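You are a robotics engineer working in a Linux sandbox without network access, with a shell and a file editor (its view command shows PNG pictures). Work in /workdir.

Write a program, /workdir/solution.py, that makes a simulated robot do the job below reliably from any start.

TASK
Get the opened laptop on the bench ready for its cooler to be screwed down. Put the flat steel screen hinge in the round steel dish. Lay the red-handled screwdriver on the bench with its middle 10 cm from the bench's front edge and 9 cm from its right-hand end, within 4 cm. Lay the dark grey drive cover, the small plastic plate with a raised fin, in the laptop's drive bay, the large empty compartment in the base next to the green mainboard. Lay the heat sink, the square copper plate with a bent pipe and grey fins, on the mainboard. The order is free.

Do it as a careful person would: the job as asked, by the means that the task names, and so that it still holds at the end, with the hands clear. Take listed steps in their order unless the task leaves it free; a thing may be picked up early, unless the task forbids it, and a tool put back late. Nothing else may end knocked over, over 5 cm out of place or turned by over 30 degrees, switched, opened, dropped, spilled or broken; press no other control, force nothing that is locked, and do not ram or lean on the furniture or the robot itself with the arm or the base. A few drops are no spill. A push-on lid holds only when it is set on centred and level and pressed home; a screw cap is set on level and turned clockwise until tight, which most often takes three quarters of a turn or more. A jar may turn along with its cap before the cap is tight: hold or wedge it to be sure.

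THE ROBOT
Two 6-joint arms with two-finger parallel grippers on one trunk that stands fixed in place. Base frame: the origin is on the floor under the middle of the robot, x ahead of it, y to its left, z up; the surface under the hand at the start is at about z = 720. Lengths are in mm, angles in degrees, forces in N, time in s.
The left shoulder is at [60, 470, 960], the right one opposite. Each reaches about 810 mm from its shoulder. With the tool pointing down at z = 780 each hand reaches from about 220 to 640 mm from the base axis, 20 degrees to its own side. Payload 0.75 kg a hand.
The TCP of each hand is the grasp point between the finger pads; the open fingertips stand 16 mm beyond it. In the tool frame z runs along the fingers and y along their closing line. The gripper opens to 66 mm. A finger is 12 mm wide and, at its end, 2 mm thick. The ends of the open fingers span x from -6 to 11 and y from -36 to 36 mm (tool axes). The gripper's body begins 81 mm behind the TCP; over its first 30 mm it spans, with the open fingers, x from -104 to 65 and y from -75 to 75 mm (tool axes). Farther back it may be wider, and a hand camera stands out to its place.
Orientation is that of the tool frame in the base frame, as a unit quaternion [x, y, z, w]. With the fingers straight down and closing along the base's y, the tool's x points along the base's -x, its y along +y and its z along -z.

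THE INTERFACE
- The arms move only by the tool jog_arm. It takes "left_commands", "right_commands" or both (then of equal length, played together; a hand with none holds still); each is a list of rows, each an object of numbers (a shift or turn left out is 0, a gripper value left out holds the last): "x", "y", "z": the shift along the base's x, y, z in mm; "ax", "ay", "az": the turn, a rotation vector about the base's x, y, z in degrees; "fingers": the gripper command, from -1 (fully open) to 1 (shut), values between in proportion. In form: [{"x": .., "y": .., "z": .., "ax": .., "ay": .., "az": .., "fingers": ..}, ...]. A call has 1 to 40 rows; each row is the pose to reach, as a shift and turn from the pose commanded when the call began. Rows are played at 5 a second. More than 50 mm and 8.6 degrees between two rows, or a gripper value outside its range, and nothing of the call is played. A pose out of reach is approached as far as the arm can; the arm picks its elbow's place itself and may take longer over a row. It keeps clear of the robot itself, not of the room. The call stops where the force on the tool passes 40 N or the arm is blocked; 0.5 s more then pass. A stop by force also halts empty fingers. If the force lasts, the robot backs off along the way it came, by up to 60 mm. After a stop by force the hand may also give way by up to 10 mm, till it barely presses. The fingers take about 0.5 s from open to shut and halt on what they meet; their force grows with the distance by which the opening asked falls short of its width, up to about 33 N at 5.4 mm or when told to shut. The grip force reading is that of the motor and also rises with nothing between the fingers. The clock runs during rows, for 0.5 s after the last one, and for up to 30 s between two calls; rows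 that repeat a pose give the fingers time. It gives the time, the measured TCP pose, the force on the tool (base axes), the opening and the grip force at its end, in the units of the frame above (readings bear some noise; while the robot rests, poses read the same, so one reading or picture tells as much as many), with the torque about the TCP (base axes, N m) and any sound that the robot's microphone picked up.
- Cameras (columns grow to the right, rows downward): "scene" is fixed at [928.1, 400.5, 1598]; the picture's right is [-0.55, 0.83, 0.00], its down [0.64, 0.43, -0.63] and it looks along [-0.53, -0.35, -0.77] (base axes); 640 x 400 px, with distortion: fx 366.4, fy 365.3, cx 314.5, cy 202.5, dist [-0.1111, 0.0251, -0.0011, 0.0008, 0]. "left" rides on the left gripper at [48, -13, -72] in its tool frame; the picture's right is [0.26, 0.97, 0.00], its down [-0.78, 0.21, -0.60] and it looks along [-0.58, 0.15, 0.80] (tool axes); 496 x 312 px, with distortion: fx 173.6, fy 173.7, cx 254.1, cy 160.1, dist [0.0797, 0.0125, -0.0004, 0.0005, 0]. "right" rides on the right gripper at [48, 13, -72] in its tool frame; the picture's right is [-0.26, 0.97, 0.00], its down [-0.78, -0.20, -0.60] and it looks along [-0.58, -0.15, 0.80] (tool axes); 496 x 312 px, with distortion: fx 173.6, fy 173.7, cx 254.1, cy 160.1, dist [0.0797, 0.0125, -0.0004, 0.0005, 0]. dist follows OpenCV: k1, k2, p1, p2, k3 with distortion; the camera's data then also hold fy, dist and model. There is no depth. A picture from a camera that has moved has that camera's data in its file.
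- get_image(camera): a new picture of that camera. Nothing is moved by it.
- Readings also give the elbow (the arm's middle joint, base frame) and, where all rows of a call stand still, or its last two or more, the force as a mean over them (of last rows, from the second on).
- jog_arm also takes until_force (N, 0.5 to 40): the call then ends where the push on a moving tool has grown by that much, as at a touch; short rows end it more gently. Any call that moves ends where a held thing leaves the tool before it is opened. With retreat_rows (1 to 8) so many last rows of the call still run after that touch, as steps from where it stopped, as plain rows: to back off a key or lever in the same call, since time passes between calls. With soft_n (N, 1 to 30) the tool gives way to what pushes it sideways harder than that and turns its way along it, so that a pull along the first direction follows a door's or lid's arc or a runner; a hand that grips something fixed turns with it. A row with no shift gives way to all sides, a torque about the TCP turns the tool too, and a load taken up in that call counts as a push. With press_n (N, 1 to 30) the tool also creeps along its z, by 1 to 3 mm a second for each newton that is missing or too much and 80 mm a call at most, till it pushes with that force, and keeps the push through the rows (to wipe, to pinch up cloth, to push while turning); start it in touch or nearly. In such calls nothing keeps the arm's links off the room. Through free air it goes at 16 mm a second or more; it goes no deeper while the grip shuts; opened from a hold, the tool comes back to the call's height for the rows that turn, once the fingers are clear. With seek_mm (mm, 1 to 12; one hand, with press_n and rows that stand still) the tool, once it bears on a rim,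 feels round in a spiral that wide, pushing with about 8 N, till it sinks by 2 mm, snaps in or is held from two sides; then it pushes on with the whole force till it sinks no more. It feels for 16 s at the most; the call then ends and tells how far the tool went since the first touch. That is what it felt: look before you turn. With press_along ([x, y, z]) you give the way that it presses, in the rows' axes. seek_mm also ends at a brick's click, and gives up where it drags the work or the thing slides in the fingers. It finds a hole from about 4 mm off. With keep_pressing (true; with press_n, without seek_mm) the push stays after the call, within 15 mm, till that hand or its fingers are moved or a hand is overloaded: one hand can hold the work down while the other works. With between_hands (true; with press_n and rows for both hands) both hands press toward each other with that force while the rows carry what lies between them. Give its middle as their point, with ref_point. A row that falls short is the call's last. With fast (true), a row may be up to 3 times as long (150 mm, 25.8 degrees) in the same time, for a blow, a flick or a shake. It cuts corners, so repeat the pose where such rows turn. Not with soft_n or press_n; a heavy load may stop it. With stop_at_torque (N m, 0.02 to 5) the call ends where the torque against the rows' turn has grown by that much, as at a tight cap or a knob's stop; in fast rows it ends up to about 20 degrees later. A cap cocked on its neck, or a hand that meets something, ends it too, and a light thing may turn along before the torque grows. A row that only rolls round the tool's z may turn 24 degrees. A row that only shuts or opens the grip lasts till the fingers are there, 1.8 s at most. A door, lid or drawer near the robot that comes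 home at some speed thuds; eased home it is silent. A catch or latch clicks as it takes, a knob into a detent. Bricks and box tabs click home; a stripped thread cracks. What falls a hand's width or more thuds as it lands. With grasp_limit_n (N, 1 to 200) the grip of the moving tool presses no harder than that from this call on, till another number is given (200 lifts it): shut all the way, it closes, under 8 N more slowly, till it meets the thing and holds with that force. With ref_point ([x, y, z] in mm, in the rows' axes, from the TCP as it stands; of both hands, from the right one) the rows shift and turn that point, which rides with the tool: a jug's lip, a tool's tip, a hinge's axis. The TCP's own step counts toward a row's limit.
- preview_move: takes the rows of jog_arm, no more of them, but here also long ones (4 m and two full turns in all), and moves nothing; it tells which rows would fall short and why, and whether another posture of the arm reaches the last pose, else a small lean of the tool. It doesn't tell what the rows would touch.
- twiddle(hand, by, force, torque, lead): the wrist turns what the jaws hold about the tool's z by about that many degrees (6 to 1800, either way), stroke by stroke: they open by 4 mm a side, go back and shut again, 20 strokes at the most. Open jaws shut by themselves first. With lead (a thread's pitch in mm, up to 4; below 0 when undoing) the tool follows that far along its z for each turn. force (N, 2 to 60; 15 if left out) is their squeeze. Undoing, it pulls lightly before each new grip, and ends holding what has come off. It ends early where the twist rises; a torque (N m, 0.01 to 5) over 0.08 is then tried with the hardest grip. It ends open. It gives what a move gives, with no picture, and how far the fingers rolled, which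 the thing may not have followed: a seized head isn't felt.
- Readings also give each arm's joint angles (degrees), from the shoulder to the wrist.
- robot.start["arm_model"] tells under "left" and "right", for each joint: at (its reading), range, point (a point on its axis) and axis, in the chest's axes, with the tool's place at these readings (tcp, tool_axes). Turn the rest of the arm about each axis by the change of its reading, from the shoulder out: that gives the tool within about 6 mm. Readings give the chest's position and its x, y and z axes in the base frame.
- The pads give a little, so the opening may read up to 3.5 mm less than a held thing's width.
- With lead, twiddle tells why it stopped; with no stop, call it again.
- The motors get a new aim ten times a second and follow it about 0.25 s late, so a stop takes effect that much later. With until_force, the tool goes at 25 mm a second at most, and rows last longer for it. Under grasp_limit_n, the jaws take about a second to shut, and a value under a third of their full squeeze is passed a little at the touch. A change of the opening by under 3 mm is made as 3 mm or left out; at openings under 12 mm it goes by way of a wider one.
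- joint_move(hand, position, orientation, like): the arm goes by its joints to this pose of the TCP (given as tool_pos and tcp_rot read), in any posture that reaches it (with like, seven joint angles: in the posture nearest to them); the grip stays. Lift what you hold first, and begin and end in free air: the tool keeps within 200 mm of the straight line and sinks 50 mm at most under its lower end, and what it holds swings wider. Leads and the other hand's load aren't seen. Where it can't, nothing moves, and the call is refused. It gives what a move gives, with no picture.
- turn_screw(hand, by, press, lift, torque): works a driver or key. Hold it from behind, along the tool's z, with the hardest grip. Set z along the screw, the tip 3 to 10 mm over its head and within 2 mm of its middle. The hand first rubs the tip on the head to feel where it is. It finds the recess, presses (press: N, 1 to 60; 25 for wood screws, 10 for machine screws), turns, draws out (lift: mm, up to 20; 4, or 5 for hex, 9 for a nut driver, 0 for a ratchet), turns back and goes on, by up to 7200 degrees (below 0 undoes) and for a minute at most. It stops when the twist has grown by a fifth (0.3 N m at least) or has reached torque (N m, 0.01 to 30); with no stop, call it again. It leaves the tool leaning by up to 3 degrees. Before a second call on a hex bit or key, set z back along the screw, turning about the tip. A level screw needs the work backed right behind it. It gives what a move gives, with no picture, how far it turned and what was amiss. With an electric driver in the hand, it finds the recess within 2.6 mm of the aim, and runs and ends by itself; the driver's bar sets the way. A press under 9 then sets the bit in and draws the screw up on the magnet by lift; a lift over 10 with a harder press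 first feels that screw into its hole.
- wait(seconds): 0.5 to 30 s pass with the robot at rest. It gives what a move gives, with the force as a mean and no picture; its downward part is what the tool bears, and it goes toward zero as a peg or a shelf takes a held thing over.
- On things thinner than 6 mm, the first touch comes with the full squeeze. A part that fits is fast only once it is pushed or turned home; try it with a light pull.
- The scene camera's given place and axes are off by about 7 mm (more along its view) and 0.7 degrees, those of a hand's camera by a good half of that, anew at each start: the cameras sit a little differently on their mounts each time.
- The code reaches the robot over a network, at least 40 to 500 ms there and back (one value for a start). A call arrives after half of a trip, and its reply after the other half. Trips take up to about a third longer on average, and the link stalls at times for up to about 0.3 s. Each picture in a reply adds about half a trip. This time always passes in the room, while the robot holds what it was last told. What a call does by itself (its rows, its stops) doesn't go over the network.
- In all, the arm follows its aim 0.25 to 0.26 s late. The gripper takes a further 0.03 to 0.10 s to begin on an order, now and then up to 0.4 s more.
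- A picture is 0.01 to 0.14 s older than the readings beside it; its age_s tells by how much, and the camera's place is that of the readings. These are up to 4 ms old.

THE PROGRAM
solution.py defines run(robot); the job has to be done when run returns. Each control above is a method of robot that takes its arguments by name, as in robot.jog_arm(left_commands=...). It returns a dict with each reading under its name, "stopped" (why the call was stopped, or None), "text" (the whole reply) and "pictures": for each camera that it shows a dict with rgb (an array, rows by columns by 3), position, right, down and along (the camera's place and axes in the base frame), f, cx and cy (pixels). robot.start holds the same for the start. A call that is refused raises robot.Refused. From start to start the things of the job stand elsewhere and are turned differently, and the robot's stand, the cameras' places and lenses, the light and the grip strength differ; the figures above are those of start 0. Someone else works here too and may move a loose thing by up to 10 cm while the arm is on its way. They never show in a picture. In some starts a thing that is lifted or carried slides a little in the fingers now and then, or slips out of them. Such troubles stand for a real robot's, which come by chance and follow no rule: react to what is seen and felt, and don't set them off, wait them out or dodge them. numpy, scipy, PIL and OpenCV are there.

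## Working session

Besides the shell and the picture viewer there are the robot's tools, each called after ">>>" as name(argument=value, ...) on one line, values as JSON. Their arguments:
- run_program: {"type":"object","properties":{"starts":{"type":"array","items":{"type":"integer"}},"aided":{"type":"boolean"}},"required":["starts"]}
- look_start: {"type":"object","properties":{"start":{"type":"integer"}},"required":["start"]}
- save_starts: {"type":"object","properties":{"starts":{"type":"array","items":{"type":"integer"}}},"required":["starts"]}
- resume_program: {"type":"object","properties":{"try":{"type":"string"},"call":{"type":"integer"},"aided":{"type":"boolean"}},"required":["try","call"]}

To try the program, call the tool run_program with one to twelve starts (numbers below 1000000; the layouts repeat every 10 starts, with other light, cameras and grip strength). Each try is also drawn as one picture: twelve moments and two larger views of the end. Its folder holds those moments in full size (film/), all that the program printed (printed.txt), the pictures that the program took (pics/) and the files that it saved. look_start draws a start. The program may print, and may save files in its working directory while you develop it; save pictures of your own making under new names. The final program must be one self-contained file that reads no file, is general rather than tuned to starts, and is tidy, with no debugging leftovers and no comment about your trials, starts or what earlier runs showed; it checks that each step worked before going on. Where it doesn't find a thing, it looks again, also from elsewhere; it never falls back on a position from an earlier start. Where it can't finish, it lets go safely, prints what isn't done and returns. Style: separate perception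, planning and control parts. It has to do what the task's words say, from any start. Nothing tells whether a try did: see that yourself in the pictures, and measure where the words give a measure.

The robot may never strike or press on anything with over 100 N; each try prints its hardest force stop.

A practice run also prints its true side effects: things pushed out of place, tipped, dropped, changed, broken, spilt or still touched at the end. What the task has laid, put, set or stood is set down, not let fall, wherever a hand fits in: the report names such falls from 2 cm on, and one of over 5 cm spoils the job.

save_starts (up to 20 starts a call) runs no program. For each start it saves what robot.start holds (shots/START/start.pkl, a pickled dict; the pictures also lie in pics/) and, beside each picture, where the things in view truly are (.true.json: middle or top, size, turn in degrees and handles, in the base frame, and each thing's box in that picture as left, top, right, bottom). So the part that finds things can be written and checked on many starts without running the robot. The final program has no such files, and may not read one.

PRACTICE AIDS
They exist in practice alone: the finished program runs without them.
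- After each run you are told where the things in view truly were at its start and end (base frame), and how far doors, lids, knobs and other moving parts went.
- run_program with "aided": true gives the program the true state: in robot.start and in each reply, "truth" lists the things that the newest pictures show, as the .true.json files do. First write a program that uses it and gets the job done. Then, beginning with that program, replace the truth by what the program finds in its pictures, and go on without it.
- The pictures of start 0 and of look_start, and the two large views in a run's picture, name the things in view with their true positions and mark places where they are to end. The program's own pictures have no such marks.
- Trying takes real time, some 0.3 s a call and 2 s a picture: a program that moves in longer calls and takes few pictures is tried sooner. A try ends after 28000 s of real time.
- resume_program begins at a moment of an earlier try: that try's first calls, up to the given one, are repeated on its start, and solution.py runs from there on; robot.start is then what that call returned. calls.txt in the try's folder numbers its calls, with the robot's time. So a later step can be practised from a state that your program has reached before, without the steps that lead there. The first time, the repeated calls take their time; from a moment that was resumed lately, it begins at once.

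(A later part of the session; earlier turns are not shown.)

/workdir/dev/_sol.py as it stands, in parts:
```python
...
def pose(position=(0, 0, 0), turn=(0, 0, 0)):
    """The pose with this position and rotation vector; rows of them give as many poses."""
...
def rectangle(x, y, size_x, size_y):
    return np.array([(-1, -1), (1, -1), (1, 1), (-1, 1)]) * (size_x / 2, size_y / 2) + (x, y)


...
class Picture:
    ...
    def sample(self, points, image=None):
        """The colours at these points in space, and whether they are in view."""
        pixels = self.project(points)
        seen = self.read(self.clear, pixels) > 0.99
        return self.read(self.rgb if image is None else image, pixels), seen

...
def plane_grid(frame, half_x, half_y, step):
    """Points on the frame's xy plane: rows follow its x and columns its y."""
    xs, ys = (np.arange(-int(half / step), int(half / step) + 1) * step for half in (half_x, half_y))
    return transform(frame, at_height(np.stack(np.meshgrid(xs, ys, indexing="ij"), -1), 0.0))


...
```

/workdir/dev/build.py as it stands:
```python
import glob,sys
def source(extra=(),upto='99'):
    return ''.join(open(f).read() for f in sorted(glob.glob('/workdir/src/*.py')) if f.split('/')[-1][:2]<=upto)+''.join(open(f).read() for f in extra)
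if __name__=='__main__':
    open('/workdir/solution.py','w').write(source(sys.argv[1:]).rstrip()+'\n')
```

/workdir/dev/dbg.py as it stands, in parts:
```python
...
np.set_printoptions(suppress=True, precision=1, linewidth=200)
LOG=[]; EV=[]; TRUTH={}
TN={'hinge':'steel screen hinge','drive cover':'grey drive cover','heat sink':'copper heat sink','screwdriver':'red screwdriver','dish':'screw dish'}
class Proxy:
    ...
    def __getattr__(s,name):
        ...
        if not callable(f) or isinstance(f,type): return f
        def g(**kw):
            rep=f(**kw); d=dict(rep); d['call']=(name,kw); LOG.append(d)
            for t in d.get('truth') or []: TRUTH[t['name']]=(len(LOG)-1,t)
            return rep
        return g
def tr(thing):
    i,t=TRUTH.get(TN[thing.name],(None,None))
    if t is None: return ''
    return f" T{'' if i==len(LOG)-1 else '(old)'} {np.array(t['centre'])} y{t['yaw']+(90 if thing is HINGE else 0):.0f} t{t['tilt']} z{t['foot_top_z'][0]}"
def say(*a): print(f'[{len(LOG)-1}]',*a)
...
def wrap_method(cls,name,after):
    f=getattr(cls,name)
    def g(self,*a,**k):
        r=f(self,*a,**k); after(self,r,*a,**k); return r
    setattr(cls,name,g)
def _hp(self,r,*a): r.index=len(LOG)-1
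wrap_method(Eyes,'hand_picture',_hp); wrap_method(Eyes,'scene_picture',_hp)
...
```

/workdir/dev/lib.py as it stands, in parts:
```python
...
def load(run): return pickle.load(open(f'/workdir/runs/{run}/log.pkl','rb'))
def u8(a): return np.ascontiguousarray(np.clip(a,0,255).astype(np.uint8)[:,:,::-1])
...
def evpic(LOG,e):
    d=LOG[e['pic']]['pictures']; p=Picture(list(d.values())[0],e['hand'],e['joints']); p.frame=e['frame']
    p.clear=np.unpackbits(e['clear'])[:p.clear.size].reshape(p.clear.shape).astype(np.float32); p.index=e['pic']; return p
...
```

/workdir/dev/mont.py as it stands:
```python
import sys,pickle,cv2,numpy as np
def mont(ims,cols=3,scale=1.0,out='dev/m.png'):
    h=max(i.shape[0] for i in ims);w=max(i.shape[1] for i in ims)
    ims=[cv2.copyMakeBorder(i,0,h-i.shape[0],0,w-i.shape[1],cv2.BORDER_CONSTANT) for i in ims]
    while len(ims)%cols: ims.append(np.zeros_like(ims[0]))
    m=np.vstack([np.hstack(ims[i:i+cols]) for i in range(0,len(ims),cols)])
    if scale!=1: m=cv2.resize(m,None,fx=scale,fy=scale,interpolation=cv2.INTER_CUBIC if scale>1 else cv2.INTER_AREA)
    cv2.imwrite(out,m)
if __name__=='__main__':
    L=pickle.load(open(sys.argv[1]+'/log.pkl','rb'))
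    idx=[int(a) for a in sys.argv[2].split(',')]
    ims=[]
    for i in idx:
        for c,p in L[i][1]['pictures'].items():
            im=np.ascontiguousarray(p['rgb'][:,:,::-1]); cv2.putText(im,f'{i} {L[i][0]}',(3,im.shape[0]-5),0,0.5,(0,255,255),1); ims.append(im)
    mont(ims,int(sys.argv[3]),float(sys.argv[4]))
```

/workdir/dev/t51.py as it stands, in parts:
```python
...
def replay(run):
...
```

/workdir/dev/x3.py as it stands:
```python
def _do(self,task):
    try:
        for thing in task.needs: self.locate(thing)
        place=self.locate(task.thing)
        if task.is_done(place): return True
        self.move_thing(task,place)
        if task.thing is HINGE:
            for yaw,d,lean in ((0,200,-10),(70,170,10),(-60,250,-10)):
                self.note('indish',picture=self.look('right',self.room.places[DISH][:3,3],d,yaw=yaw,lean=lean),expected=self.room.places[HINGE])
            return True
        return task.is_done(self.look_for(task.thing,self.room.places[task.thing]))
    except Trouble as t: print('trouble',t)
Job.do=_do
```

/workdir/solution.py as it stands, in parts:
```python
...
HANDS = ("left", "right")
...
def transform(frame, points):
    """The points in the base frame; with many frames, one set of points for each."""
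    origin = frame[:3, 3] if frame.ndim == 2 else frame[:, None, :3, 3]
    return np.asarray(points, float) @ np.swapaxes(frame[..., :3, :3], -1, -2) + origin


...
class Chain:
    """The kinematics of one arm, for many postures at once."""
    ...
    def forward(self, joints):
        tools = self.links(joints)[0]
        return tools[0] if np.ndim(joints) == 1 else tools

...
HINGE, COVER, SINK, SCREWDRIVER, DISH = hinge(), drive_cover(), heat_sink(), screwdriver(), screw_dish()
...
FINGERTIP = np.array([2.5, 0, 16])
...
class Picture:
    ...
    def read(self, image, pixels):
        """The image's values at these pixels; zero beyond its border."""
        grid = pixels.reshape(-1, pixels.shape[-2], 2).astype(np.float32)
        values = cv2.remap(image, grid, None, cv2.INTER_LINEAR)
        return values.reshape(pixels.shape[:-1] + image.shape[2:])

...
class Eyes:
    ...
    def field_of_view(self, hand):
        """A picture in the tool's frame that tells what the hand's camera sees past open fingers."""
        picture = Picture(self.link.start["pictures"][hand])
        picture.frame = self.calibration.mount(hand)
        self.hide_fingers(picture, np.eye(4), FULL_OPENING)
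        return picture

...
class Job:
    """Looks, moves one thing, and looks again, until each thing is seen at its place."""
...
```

View /workdir/runs/010_start0/film.png

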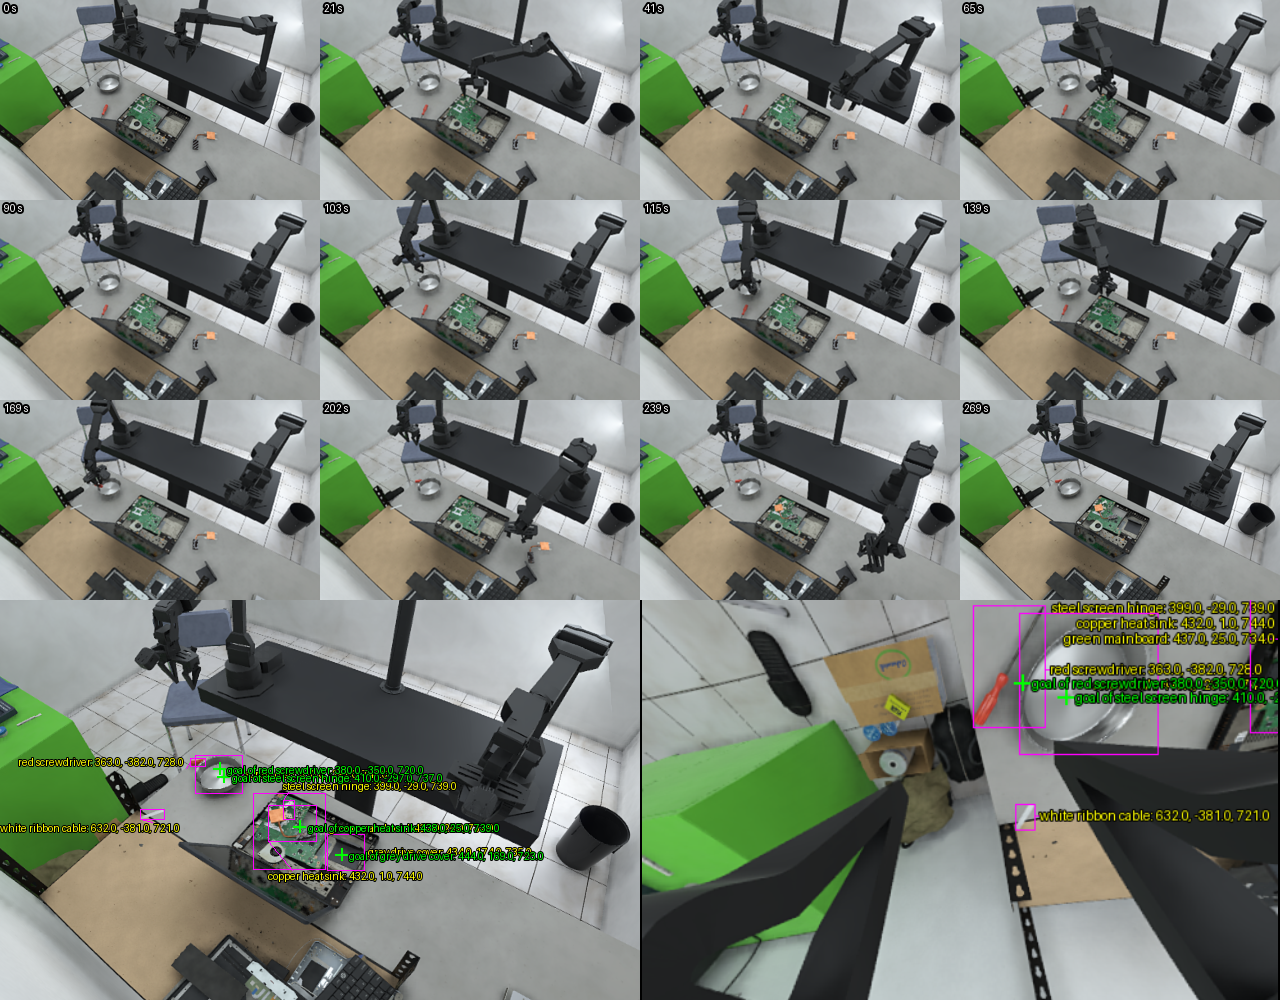

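```bash
cd /workdir/dev; cat > tt.py <<'E'
# truth changes over time: tt.py run
import pickle,sys,numpy as np
LOG,EV=pickle.load(open(f'/workdir/runs/{sys.argv[1]}/log.pkl','rb'))
last={}
for i,d in enumerate(LOG):
    for t in d.get('truth') or []:
        c=t.get('centre') or t.get('top'); 
        if c is None: continue
        s=(tuple(c),round(t.get('yaw',0)),t.get('tilt'))
        p=last.get(t['name'])
        if p is not None and (np.abs(np.subtract(s[0],p[1][0])).max()>0.9 or abs(s[1]-p[1][1])>1): print(i,f'(since {p[0]})',t['name'],s,t.get('foot_top_z'))
        last[t['name']]=(i,s)
E
python3 tt.py 010_start0 | grep -v "fan"; python3 tt.py 010_start4 | grep -v fan; python3 - <<'E'
import pickle
LOG,EV=pickle.load(open('/workdir/runs/010_start0/log.pkl','rb'))
for i in list(range(62,70))+list(range(107,117))+list(range(128,136)):
    d=LOG[i]; print(i,d['call'][0],len(d['call'][1].get('right_commands',d['call'][1].get('left_commands',[]))),d.get('time_s'),[d.get(h+k) for h in ('left','right') if h+'_commands' in d['call'][1] for k in ('_tool_pos','_contact_force','_gripper_width')], list(d.get('pictures',{})), d.get('sound'))
print(LOG[67]['text'])
print(LOG[63]['truth'])
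E
```

```text
52 (since 51) screw dish ((390.0, -325.0, 741.0), 147, 0) [720.0, 763.0]
53 (since 52) screw dish ((410.0, -298.0, 741.0), 150, 0) [720.0, 762.0]
54 (since 53) screw dish ((410.0, -297.0, 741.0), 150, 0) [720.0, 762.0]
65 (since 64) steel screen hinge ((366.0, -53.0, 739.0), -90, 0) [736.0, 742.0]
65 (since 64) green mainboard ((426.0, 20.0, 734.0), -90, 0) [728.0, 740.0]
67 (since 66) steel screen hinge ((398.0, -29.0, 739.0), 94, 176) [733.0, 745.0]
67 (since 66) laptop drive bay ((444.0, 169.0, 723.0), -88, None) None
67 (since 66) green mainboard ((437.0, 24.0, 734.0), -82, 0) [728.0, 740.0]
67 (since 66) opened laptop ((464.0, 71.0, 731.0), -88, 0) [720.0, 743.0]
67 (since 66) laptop screen lid ((655.0, 76.0, 835.0), 0, None) None
78 (since 77) red screwdriver ((582.0, -190.0, 729.0), -157, 4) [718.0, 740.0]
79 (since 78) red screwdriver ((578.0, -197.0, 761.0), -157, 4) [748.0, 773.0]
81 (since 80) red screwdriver ((467.0, -353.0, 786.0), 90, 21) [751.0, 821.0]
82 (since 81) red screwdriver ((361.0, -381.0, 779.0), -45, 15) [765.0, 793.0]
83 (since 82) red screwdriver ((361.0, -381.0, 778.0), -45, 15) [764.0, 792.0]
84 (since 83) red screwdriver ((359.0, -381.0, 742.0), -45, 14) [729.0, 756.0]
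85 (since 84) red screwdriver ((363.0, -381.0, 728.0), -45, 15) [714.0, 742.0]
88 (since 87) red screwdriver ((362.0, -382.0, 728.0), -45, 27) [715.0, 741.0]
89 (since 88) red screwdriver ((363.0, -382.0, 728.0), -44, 30) [715.0, 741.0]
96 (since 95) copper heat sink ((429.0, 458.0, 725.0), -60, 0) [719.0, 731.0]
104 (since 103) copper heat sink ((429.0, 457.0, 725.0), -59, 0) [719.0, 731.0]
105 (since 104) copper heat sink ((429.0, 456.0, 771.0), -59, 1) [764.0, 778.0]
107 (since 106) copper heat sink ((413.0, 225.0, 781.0), -7, 7) [768.0, 795.0]
108 (since 107) copper heat sink ((431.0, 1.0, 791.0), 46, 1) [783.0, 799.0]
110 (since 109) copper heat sink ((430.0, 1.0, 755.0), 46, 1) [747.0, 762.0]
111 (since 110) steel screen hinge ((399.0, -29.0, 739.0), 94, 175) [733.0, 746.0]
111 (since 110) copper heat sink ((431.0, -1.0, 745.0), 47, 2) [736.0, 754.0]
112 (since 111) steel screen hinge ((399.0, -30.0, 740.0), 94, 174) [733.0, 746.0]
112 (since 111) copper heat sink ((432.0, -1.0, 745.0), 47, 2) [735.0, 754.0]
113 (since 112) steel screen hinge ((399.0, -29.0, 739.0), 95, 175) [733.0, 746.0]
113 (since 112) copper heat sink ((432.0, 0.0, 744.0), 48, 3) [735.0, 754.0]
114 (since 113) green mainboard ((437.0, 25.0, 734.0), -82, 0) [728.0, 740.0]
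115 (since 114) copper heat sink ((432.0, 1.0, 744.0), 47, 3) [734.0, 755.0]
115 (since 114) laptop screen lid ((655.0, 76.0, 834.0), 0, None) None
124 (since 123) grey drive cover ((570.0, 440.0, 734.0), -120, 2) [720.0, 747.0]
125 (since 124) grey drive cover ((569.0, 441.0, 779.0), -120, 2) [765.0, 793.0]
127 (since 126) grey drive cover ((428.0, 174.0, 787.0), -82, 3) [772.0, 801.0]
128 (since 127) grey drive cover ((428.0, 174.0, 786.0), -82, 3) [772.0, 801.0]
129 (since 128) grey drive cover ((430.0, 174.0, 751.0), -82, 3) [737.0, 766.0]
130 (since 129) grey drive cover ((431.0, 174.0, 739.0), -83, 7) [722.0, 756.0]
132 (since 131) grey drive cover ((432.0, 174.0, 739.0), -83, 7) [722.0, 756.0]
133 (since 132) grey drive cover ((434.0, 174.0, 735.0), -83, 0) [722.0, 748.0]
51 (since 50) steel screen hinge ((366.0, -53.0, 739.0), -90, 0) [736.0, 742.0]
51 (since 50) green mainboard ((425.0, 19.0, 734.0), -90, 0) [728.0, 740.0]
52 (since 51) steel screen hinge ((367.0, -53.0, 739.0), -90, 0) [736.0, 742.0]
52 (since 51) green mainboard ((426.0, 19.0, 734.0), -90, 0) [728.0, 740.0]
53 (since 52) steel screen hinge ((368.0, -52.0, 739.0), -90, 0) [736.0, 742.0]
53 (since 52) green mainboard ((427.0, 21.0, 734.0), -91, 0) [728.0, 740.0]
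54 (since 53) steel screen hinge ((368.0, -55.0, 739.0), -90, 0) [736.0, 742.0]
54 (since 53) green mainboard ((426.0, 19.0, 734.0), -90, 0) [728.0, 740.0]
54 (since 53) laptop screen lid ((642.0, 69.0, 834.0), 0, None) None
63 (since 62) red screwdriver ((576.0, -259.0, 729.0), 95, 1) [719.0, 739.0]
64 (since 63) red screwdriver ((575.0, -261.0, 757.0), 94, 12) [732.0, 782.0]
66 (since 65) red screwdriver ((375.0, -350.0, 769.0), 179, 14) [743.0, 796.0]
67 (since 66) red screwdriver ((374.0, -350.0, 768.0), 179, 14) [742.0, 795.0]
68 (since 67) red screwdriver ((374.0, -347.0, 731.0), 180, 8) [711.0, 750.0]
69 (since 68) red screwdriver ((375.0, -346.0, 729.0), -180, 1) [719.0, 739.0]
70 (since 69) red screwdriver ((376.0, -346.0, 729.0), 180, 1) [719.0, 739.0]
71 (since 70) red screwdriver ((376.0, -351.0, 728.0), 179, 30) [715.0, 741.0]
81 (since 80) copper heat sink ((379.0, 446.0, 766.0), 2, 1) [758.0, 774.0]
83 (since 82) copper heat sink ((423.0, 3.0, 791.0), 47, 0) [784.0, 797.0]
85 (since 84) copper heat sink ((427.0, 3.0, 755.0), 47, 0) [749.0, 761.0]
86 (since 85) copper heat sink ((429.0, 4.0, 742.0), 47, 0) [736.0, 749.0]
87 (since 86) copper heat sink ((430.0, 3.0, 742.0), 47, 1) [736.0, 749.0]
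99 (since 98) grey drive cover ((559.0, 309.0, 737.0), -89, 8) [720.0, 754.0]
100 (since 99) grey drive cover ((557.0, 309.0, 784.0), -89, 7) [767.0, 801.0]
102 (since 101) grey drive cover ((444.0, 166.0, 795.0), -91, 9) [776.0, 814.0]
103 (since 102) grey drive cover ((444.0, 166.0, 794.0), -91, 9) [775.0, 813.0]
104 (since 103) grey drive cover ((440.0, 163.0, 756.0), -91, 9) [737.0, 775.0]
105 (since 104) grey drive cover ((440.0, 164.0, 741.0), -91, 9) [722.0, 760.0]
106 (since 105) grey drive cover ((442.0, 165.0, 735.0), -91, 0) [722.0, 748.0]
107 (since 106) grey drive cover ((427.0, 162.0, 738.0), -89, 3) [723.0, 753.0]
108 (since 107) grey drive cover ((426.0, 162.0, 735.0), -89, 0) [722.0, 748.0]
62 jog_arm 9 128.3 [[370.5, -39.4, 799.7], [4.6, 5.4, 4.9], 65.9] [] None
63 get_image 0 None [] ['right'] None
64 jog_arm 3 131.1 [[368.6, -42.9, 762.6], [4.0, 4.8, 5.5], 35.9] [] None
65 jog_arm 3 132.3 [[369.0, -41.2, 751.3], [-3.6, -5.1, 11.5], 35.9] [] None
66 jog_arm 1 133.2 [[369.0, -40.9, 751.3], [-4.3, -6.2, 13.2], 36.3] [] None
67 jog_arm 4 135.3 [[376.8, -41.1, 754.1], [5.7, 7.9, 0.3], 23.0] [] None
68 jog_arm 4 137.7 [[376.8, -41.2, 754.0], [2.4, 2.2, 0.0], 37.1] [] None
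69 jog_arm 5 139.3 [[377.7, -41.4, 810.1], [0.7, 0.4, -8.3], 37.1] [] None
107 jog_arm 14 217.9 [[465.6, 236.1, 799.5], [-15.4, 8.8, 1.6], 27.3] [] None
108 jog_arm 14 221.4 [[451.2, 52.1, 808.9], [-17.1, 18.3, 1.0], 27.3] [] None
109 get_image 0 None [] ['left'] None
110 jog_arm 4 222.9 [[450.8, 51.7, 772.5], [3.1, -3.4, 3.9], 27.3] [] None
111 jog_arm 4 224.3 [[451.5, 50.6, 759.6], [3.3, -3.0, 8.4], 27.3] [] None
112 jog_arm 2 225.3 [[451.6, 50.6, 758.4], [8.7, -11.3, 11.6], 27.3] [] None
113 jog_arm 2 226.3 [[451.2, 51.7, 757.9], [15.2, -17.6, 12.8], 27.7] [] None
114 jog_arm 4 227.7 [[451.8, 55.6, 756.0], [11.3, -12.3, 12.7], 41.7] [] None
115 jog_arm 5 229.3 [[446.9, 64.2, 786.0], [11.2, -11.4, -8.1], 41.7] [] None
116 jog_arm 6 231.5 [[454.3, 53.8, 876.7], [-2.1, 1.1, -8.7], 65.5] [] None
128 get_image 0 None [] ['left'] None
129 jog_arm 4 254.3 [[396.2, 167.1, 762.5], [-8.7, 8.3, 4.9], 5.1] [] None
130 jog_arm 3 255.5 [[397.4, 168.1, 748.3], [-10.1, 8.7, 8.7], 5.1] [] None
131 jog_arm 1 256.3 [[397.7, 168.0, 748.2], [-16.8, 14.6, 13.5], 5.1] [] None
132 jog_arm 1 257.1 [[397.9, 168.0, 748.1], [-13.4, 10.5, 16.1], 5.1] [] None
133 jog_arm 4 258.7 [[398.3, 169.5, 742.0], [-7.8, 6.9, 5.1], 19.1] [] None
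134 jog_arm 5 260.3 [[396.8, 170.4, 789.2], [2.0, -1.8, -7.9], 19.1] [] None
135 jog_arm 5 262.3 [[408.4, 192.5, 876.7], [14.4, -10.6, -2.1], 65.5] [] None
time_s: 135.3
left_tool_pos: [349.2, 412.6, 1008.4]
left_tcp_rot: [-0.006, 0.999, -0.04, 0.015]
left_contact_force: [1.4, 0.1, 0.2]
left_mean force: [0.6, -0.02, -0.27]
left_moment: [0.01, 0.03, 0.01]
left_gripper_width: 65.9
left_gripper_force: 0.1
left_joint angles: [8.4, -12.8, 0.0, 113.9, 4.4, 76.5, 8.0]
left_elbow: [51.9, 471.2, 1266.1]
right_tool_pos: [376.8, -41.1, 754.1]
right_tcp_rot: [-0.017, 1.0, 0.0, 0.014]
right_contact_force: [5.7, 7.9, 0.3]
right_mean force: [5.48, 8.49, -0.55]
right_moment: [0.01, 0.09, -0.08]
right_gripper_width: 23.0
right_gripper_force: 32.8
right_joint angles: [54.0, 50.8, 0.0, 69.2, -1.4, 59.1, 52.8]
right_elbow: [219.0, -252.1, 1103.9]
right joints allow a turn about the tool's z of: [120.0, -220.0]
chest position: [-0.1, 0.1, 959.9]
chest axes: [[1.0, 0.0, 0.0], [0.0, 1.0, 0.0], [0.0, 0.0, 1.0]]
[{'name': 'steel screen hinge', 'centre': [365.0, -55.0, 739.0], 'size': [45.0, 66.0, 7.0], 'yaw': -90.0, 'tilt': 0, 'foot_top_z': [736.0, 742.0]}, {'name': 'screw dish', 'centre': [410.0, -297.0, 741.0], 'size': [150.0, 146.0, 42.0], 'yaw': 150.0, 'tilt': 0, 'foot_top_z': [720.0, 762.0]}, {'name': 'red screwdriver', 'centre': [584.0, -197.0, 729.0], 'size': [145.0, 17.0, 19.0], 'yaw': -157.0, 'tilt': 1, 'foot_top_z': [719.0, 739.0]}, {'name': 'repair bench', 'top': [638.0, 383.0, 720.0], 'size': [1643.0, 725.0], 'yaw': -90.0}, {'name': 'grey drive cover', 'centre': [571.0, 440.0, 733.0], 'size': [100.0, 66.0, 26.0], 'yaw': -121.0, 'tilt': 0, 'foot_top_z': [720.0, 746.0]}, {'name': 'laptop drive bay', 'top': [433.0, 168.0, 723.0], 'size': [116.0, 96.0], 'yaw': -90.0}, {'name': 'copper heat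 sink', 'centre': [409.0, 367.0, 725.0], 'size': [130.0, 115.0, 12.0], 'yaw': -66.0, 'tilt': 0, 'foot_top_z': [719.0, 731.0]}, {'name': 'green mainboard', 'centre': [424.0, 18.0, 734.0], 'size': [226.0, 186.0, 12.0], 'yaw': -90.0, 'tilt': 0, 'foot_top_z': [728.0, 740.0]}, {'name': 'silver fan rotor', 'centre': [532.0, 13.0, 743.0], 'moves': 'turns', 'axis': [0.0, 0.0, 1.0], 'pivot': [532.0, 13.0, 738.0], 'now': 0.0, 'shut_open': [0.0, 360.0]}, {'name': 'opened laptop', 'centre': [451.0, 70.0, 731.0], 'size': [340.0, 251.0, 23.0], 'yaw': -90.0, 'tilt': 0, 'foot_top_z': [720.0, 743.0]}, {'name': 'silver blower fan', 'centre': [538.0, 13.0, 742.0], 'size': [62.0, 62.0, 9.0], 'yaw': -76.0, 'tilt': 0, 'foot_top_z': [738.0, 747.0]}, {'name': 'laptop screen lid', 'centre': [641.0, 69.0, 835.0], 'handles': [[700.0, 70.0, 924.0]], 'moves': 'turns', 'axis': [0.0, 1.0, 0.0], 'pivot': [576.0, 70.0, 741.0], 'now': 124.0, 'shut_open': [0.0, 124.0]}, {'name': 'white ribbon cable', 'centre': [632.0, -381.0, 721.0], 'corners': [[666.0, -395.0, 720.0], [605.0, -357.0, 720.0], [598.0, -367.0, 720.0], [659.0, -405.0, 720.0]], 'top_z': 721.0, 'own_corners': [[598.0, -367.0, 720.0], [659.0, -405.0, 720.0], [666.0, -395.0, 720.0], [605.0, -357.0, 720.0]], 'lies_open': 1.0}, {'name': 'white antenna wire', 'centre': [694.0, 254.0, 721.0], 'corners': [[770.0, 222.0, 720.0], [670.0, 334.0, 721.0], [664.0, 280.0, 721.0], [722.0, 220.0, 721.0]], 'top_z': 722.0}]
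```

```bash
cd /workdir/dev; cat > t60.py <<'E'
from lib import *
ims=[]
for run,i in (('010_start0',63),('010_start4',49)):
    LOG,EV=load(run)
    e=[e for e in EV if e.get('pic')==i][0]
    p=evpic(LOG,e); place=e['found'][0][0]
    k=8
    g=plane_grid(place@pose((0,0,1.5)),45,45,1/k)
    im=u8(p.sample(g)[0]).copy()
    for y in (13.1-18.15,13.1+18.15):
        for sx in (-1,1):
            pass
    def px(x,y): return (int((y+45)*k),int((x+45)*k))
    for y,s in ((13.1-18.15,-1),(13.1+18.15,1)):
        cv2.rectangle(im,px(2-4.8,y),px(2+4.8,y+s*2.7),(0,0,255),1)
    for v in range(-40,41,10):
        cv2.putText(im,str(v),px(-42,v),0,0.4,(0,255,255),1); cv2.putText(im,str(v),px(v,-45),0,0.4,(0,255,255),1)
    ims.append(im)
mont(ims,2,1,'m.png')
LOG,EV=load('010_start4')
for i in range(49,56):
    d=LOG[i]; print(i,d['call'][0],d.get('time_s'),[d.get(h+k) for h in ('left','right') if h+'_commands' in d['call'][1] for k in ('_tool_pos','_contact_force','_gripper_width','_gripper_force')])
E
python3 t60.py
```

```text
49 get_image None []
50 jog_arm 117.9 [[369.9, -41.5, 761.2], [2.8, 5.3, 4.8], 36.0, 0.0]
51 jog_arm 119.2 [[370.5, -40.4, 750.6], [-9.5, -10.3, 15.5], 36.4, 0.7]
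52 jog_arm 120.3 [[371.2, -39.7, 750.3], [-7.2, -5.5, 16.1], 36.6, 2.4]
53 jog_arm 122.1 [[372.7, -40.6, 750.3], [-7.2, -7.5, 14.6], 23.1, 33.2]
54 jog_arm 123.8 [[373.3, -39.2, 750.6], [-10.3, -11.8, 13.2], 37.1, 0.0]
55 jog_arm 125.5 [[372.9, -43.0, 789.5], [13.0, 18.1, -6.6], 37.1, 0.1]
```

View /workdir/dev/m.png

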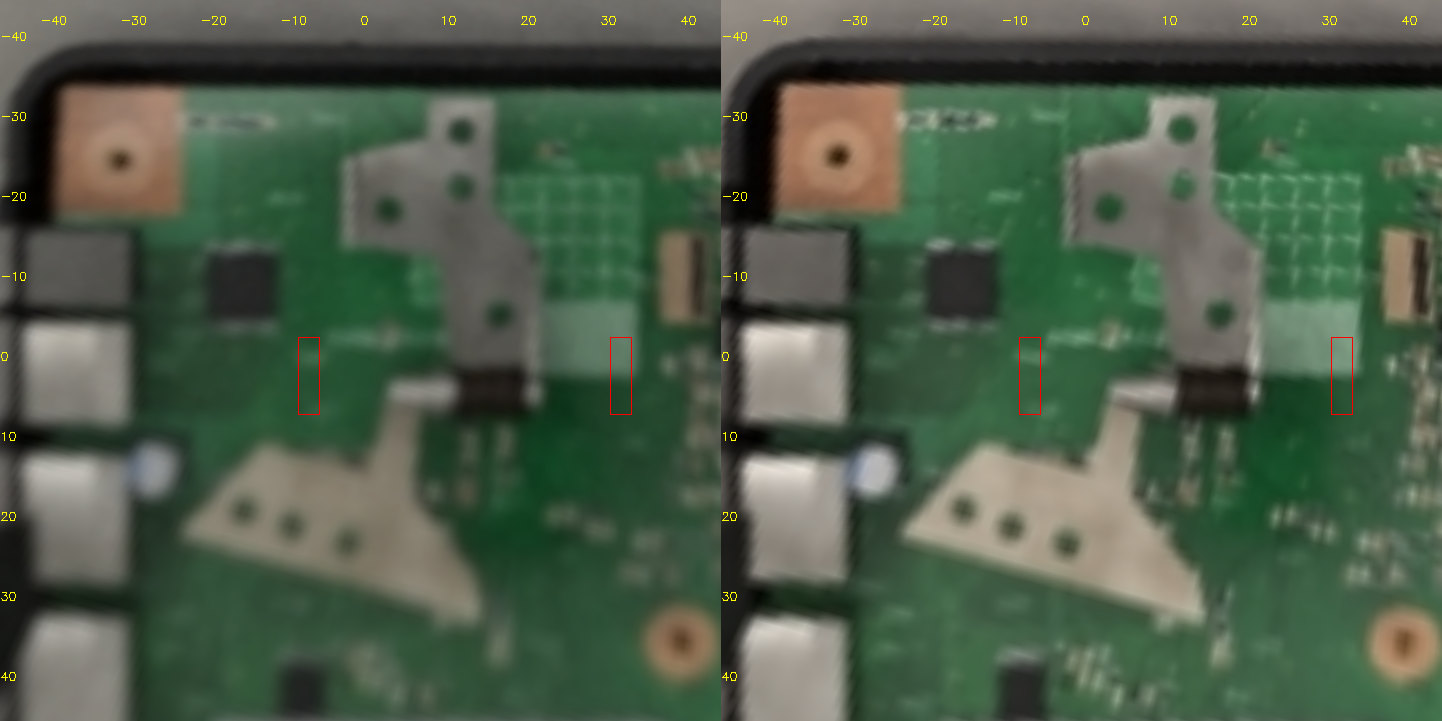

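```bash
cd /workdir/dev; python3 - <<'E'
s=open('dbg.py').read()
s=s.replace("LOG=[]; EV=[]; TRUTH={}","LOG=[]; EV=[]; TRUTH={}; JOB=[]")
s=s.replace("""        def g(**kw):
            rep=f(**kw)""","""        def g(**kw):
            if JOB: LOG[-1]['state']=snapshot(JOB[0])
            rep=f(**kw)""")
s=s.replace("def tr(thing):","""def snapshot(j):
    c=j.eyes.calibration; r=j.room
    return copy.deepcopy(dict(errors=c.errors,mounts=c.mounts,claptop=c.laptop,scene=j.eyes.scene_laptop,laptop=r.laptop,bench=r.bench,
        places={t.name:p for t,p in r.places.items()},lead={h:a.lead for h,a in j.arms.items()},parked=j.parked,
        readings={k:v for k,v in j.link.readings.items() if k not in ('pictures','truth','text','arm_model')}))
def restore(j,s):
    c=j.eyes.calibration; r=j.room
    c.errors,c.mounts,c.laptop,j.eyes.scene_laptop,r.laptop,r.bench=(s[k] for k in ('errors','mounts','claptop','scene','laptop','bench'))
    r.places={t:s['places'][t.name] for t in (HINGE,COVER,SINK,SCREWDRIVER,DISH) if t.name in s['places']}
    for h in HANDS: j.arms[h].lead=s['lead'][h]; j.planners[h].field_of_view=j.eyes.field_of_view(h)
    j.parked=s['parked']; j.link.readings=s['readings']
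def tr(thing):""")
s=s.replace("def _hp(self","wrap_method(Job,'__init__',lambda self,r,*a: JOB.append(self))\ndef _hp(self")
open('dbg.py','w').write(s)
E
cat > replay.py <<'E'
# offline replay to add state snapshots: replay.py run upto
import sys,pickle,os
from build import source
run_,upto=sys.argv[1],int(sys.argv[2])
L,E=pickle.load(open(f'/workdir/runs/{run_}/log.pkl','rb'))
g={}; exec(compile(source(['dbg.py','x3.py']),'s','exec'),g)
class Stop(BaseException): pass
class R:
    start=L[0]; i=0
    def __getattr__(s,name):
        def f(**kw):
            R.i+=1
            if R.i>upto: raise Stop
            assert L[R.i]['call'][0]==name; return L[R.i]
        return f
try: g['_run'](g['Proxy'](R()))
except Stop: pass
for a,b in zip(L,g['LOG']):
    if 'state' in b: a['state']=b['state']
pickle.dump((L,E),open(f'/workdir/runs/{run_}/log.pkl','wb'))
E
cat > rbuild.py <<'E'
# rbuild.py run call exp.py : solution that resumes with the logged state and calls experiment(job)
import sys,pickle,base64,zlib,numpy as np
from build import source
run_,call=sys.argv[1],int(sys.argv[2])
L,E=pickle.load(open(f'/workdir/runs/{run_}/log.pkl','rb'))
st={k:v for k,v in L[0].items() if k not in('text','state')}
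st['pictures']={c:{**p,'rgb':np.zeros_like(p['rgb'])} for c,p in st['pictures'].items()}
blob=base64.b64encode(zlib.compress(pickle.dumps((st,L[call]['state'])))).decode()
tail=f'''
import base64,zlib
def _run(robot):
    st,state=pickle.loads(zlib.decompress(base64.b64decode("{blob}")))
    robot.start=st; LOG[0]=dict(st)
    job=Job(robot); restore(job,state); experiment(job)
'''
open('/workdir/solution.py','w').write(source(['dbg.py']+sys.argv[3:])+tail)
E
(python3 replay.py 010_start0 66 >/dev/null &  python3 replay.py 010_start4 80 > /dev/null; wait); sed -n 60,68p ../runs/010_start0/calls.txt | cut -c1-150
python3 - <<'E'
from lib import *
LOG,EV=load('010_start4')
ch={h:Chain(LOG[0]['arm_model'][h],LOG[0]['chest position']) for h in HANDS}
for e in EV:
    if e['kind']=='follow' and e['call'] in (50,51,52,60,61,62,68,69,78,79,85,86,87,88):
        c=ch[e['hand']]; tip=lambda q: transform(c.forward(q),FINGERTIP)
        print(e['call'],e['hand'],'from',tip(e['q0']),'aim',tip(e['path'][-1]),'got',tip(e['q1']),'f',e['force'],'lead',e['lead'],'dq',e['path'][-1]-e['q0'],'row',{k:round(v,1) for k,v in LOG[e['call']]['call'][1][e['hand']+'_commands'][-1].items()})
E
```

```text
60 124.2 s jog_arm
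61 124.3 s get_image
62 128.3 s jog_arm
63 128.3 s get_image
64 131.1 s jog_arm
65 132.3 s jog_arm
66 133.2 s jog_arm
67 135.3 s jog_arm
68 137.7 s jog_arm
50 right from [370.57 -36.39 784.28] aim [371.04 -38.23 749.  ] got [368.88 -38.72 746.93] f [2.8, 5.3, 4.8] lead [-0.08  0.66  0.45  0.11 -0.24 -0.2 ] dq [-0.25  3.15  1.25  0.27 -4.51 -0.85] row {'x': 0.1, 'y': -3.0, 'z': -39.1, 'ax': -0.1, 'ay': 0.5, 'az': 0.5, 'fingers': -0.1}
51 right from [368.88 -38.72 746.93] aim [371.08 -38.18 733.99] got [370.46 -36.98 736.68] f [-9.5, -10.3, 15.5] lead [-0.15  0.99  0.1   0.15 -0.05 -0.2 ] dq [-0.25  1.39  0.    0.27 -1.87 -0.25] row {'x': 2.4, 'y': 0.8, 'z': -13.5, 'ax': 0.6, 'ay': -0.2, 'az': -0.2}
52 right from [370.46 -36.98 736.68] aim [371.06 -38.2  734.  ] got [370.9  -36.36 736.68] f [-7.2, -5.5, 16.1] lead [-0.15  1.03  0.3   0.13 -0.24  0.1 ] dq [-0.15  0.29  0.    0.07 -0.13  0.05] row {'x': 0.8, 'y': -1.3, 'z': -2.7, 'ax': -0.1, 'ay': 0.1, 'az': -0.1}
60 right from [ 579.6  -218.8   772.34] aim [ 576.96 -216.05  736.  ] got [ 576.44 -214.43  736.68] f [3.2, 1.0, 4.6] lead [ 0.15  0.88  0.22 -0.03 -0.19 -0.2 ] dq [ 0.32  3.25  0.87  0.34 -4.07 -0.59] row {'x': -4.6, 'y': 2.9, 'z': -39.6, 'ax': 0.2, 'ay': 0.6, 'az': 0.2, 'fingers': -0.1}
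61 right from [ 576.44 -214.43  736.68] aim [ 576.96 -216.05  721.  ] got [ 576.42 -214.11  722.1 ] f [-3.1, -2.1, 7.2] lead [-0.13  1.03  0.45  0.15 -0.24 -0.2 ] dq [-0.28  1.6   0.02  0.44 -1.64 -0.62] row {'x': 0.4, 'y': -1.8, 'z': -16.2, 'ax': 0.3, 'ay': 0.1, 'az': -0.1}
62 right from [ 576.42 -214.11  722.1 ] aim [ 576.95 -216.05  721.  ] got [ 576.12 -213.9   721.66] f [1.4, 1.9, 7.2] lead [-0.15  1.07  0.45  0.09 -0.24 -0.2 ] dq [-0.18  0.1   0.02 -0.06 -0.04 -0.22] row {'x': 0.4, 'y': -1.7, 'z': -1.0, 'ax': -0.0, 'ay': 0.1, 'az': -0.2}
68 right from [ 339.26 -346.46  778.29] aim [ 338.7  -344.69  736.68] got [ 337.15 -343.54  734.67] f [4.5, 0.4, 7.0] lead [ 0.15  0.8   0.45  0.04 -0.24 -0.2 ] dq [ 0.44  6.99  0.2   0.45 -7.11 -0.81] row {'x': -2.3, 'y': 2.8, 'z': -41.9, 'ax': 0.3, 'ay': 0.3, 'az': 0.8}
69 right from [ 337.15 -343.54  734.67] aim [ 338.77 -344.66  720.15] got [ 339.33 -343.5   726.79] f [-5.9, -2.2, 35.2] lead [-0.11  0.5   0.39 -0.09  0.05 -0.2 ] dq [-0.26  2.43  0.    0.24 -2.93 -0.78] row {'x': 0.8, 'y': -0.6, 'z': -16.4, 'ax': 0.4, 'ay': -0.3, 'az': -0.1}
78 left from [432.07 466.78 759.26] aim [432.96 465.08 736.  ] got [425.16 465.18 724.84] f [-7.3, -0.7, 5.3] lead [-0.15 -0.63  0.03  0.15  0.24 -0.2 ] dq [-0.59  3.68  0.    3.37 -3.47 -3.27] row {'x': -2.4, 'y': -1.1, 'z': -33.3, 'ax': -1.4, 'ay': 0.9, 'az': 0.5, 'fingers': -0.4}
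79 left from [425.16 465.18 724.84] aim [433.   465.08 721.  ] got [427.61 465.83 720.94] f [-10.3, 1.8, 34.1] lead [-0.15 -0.86  0.03  0.15 -0.24 -0.2 ] dq [-0.08  0.6   0.    1.42 -2.61 -1.29] row {'x': 1.0, 'y': -0.4, 'z': -14.9, 'ax': -0.3, 'ay': -0.4, 'az': 0.3}
85 left from [450.31  54.22 787.  ] aim [455.36  55.53 751.6 ] got [455.05  53.78 751.14] f [-4.4, 4.1, 3.3] lead [-0.15  1.06 -0.45 -0.04  0.24 -0.2 ] dq [-0.49  3.89 -0.31  0.06 -3.66 -1.09] row {'x': 6.6, 'y': -0.1, 'z': -35.3, 'ax': -0.3, 'ay': -0.5, 'az': -0.7}
86 left from [455.05  53.78 751.14] aim [455.36  55.53 735.1 ] got [456.22  54.46 737.88] f [-11.9, 12.4, 6.1] lead [-0.15  0.96 -0.36  0.06 -0.   -0.2 ] dq [-0.19  1.67  0.    0.13 -1.42 -0.14] row {'x': 0.6, 'y': 1.1, 'z': -17.2, 'ax': -0.0, 'ay': 0.3, 'az': 0.2}
87 left from [456.22  54.46 737.88] aim [455.36  55.53 735.1 ] got [457.47  54.13 737.08] f [-6.7, 6.6, 7.2] lead [-0.14  1.06 -0.36  0.08 -0.16  0.2 ] dq [ 0.01  0.27  0.   -0.07  0.08  0.26] row {'x': -0.7, 'y': 0.7, 'z': -2.8, 'ax': 0.2, 'ay': 0.2, 'az': -0.0}
88 left from [457.47  54.13 737.08] aim [455.36  55.53 735.1 ] got [457.73  53.42 737.53] f [-4.0, 4.8, 6.1] lead [-0.04  1.06 -0.36 -0.02  0.24  0.2 ] dq [ 0.11  0.17  0.   -0.17  0.48  0.26] row {'x': -3.1, 'y': 0.2, 'z': -2.1, 'ax': 0.7, 'ay': 0.2, 'az': -0.4}
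```

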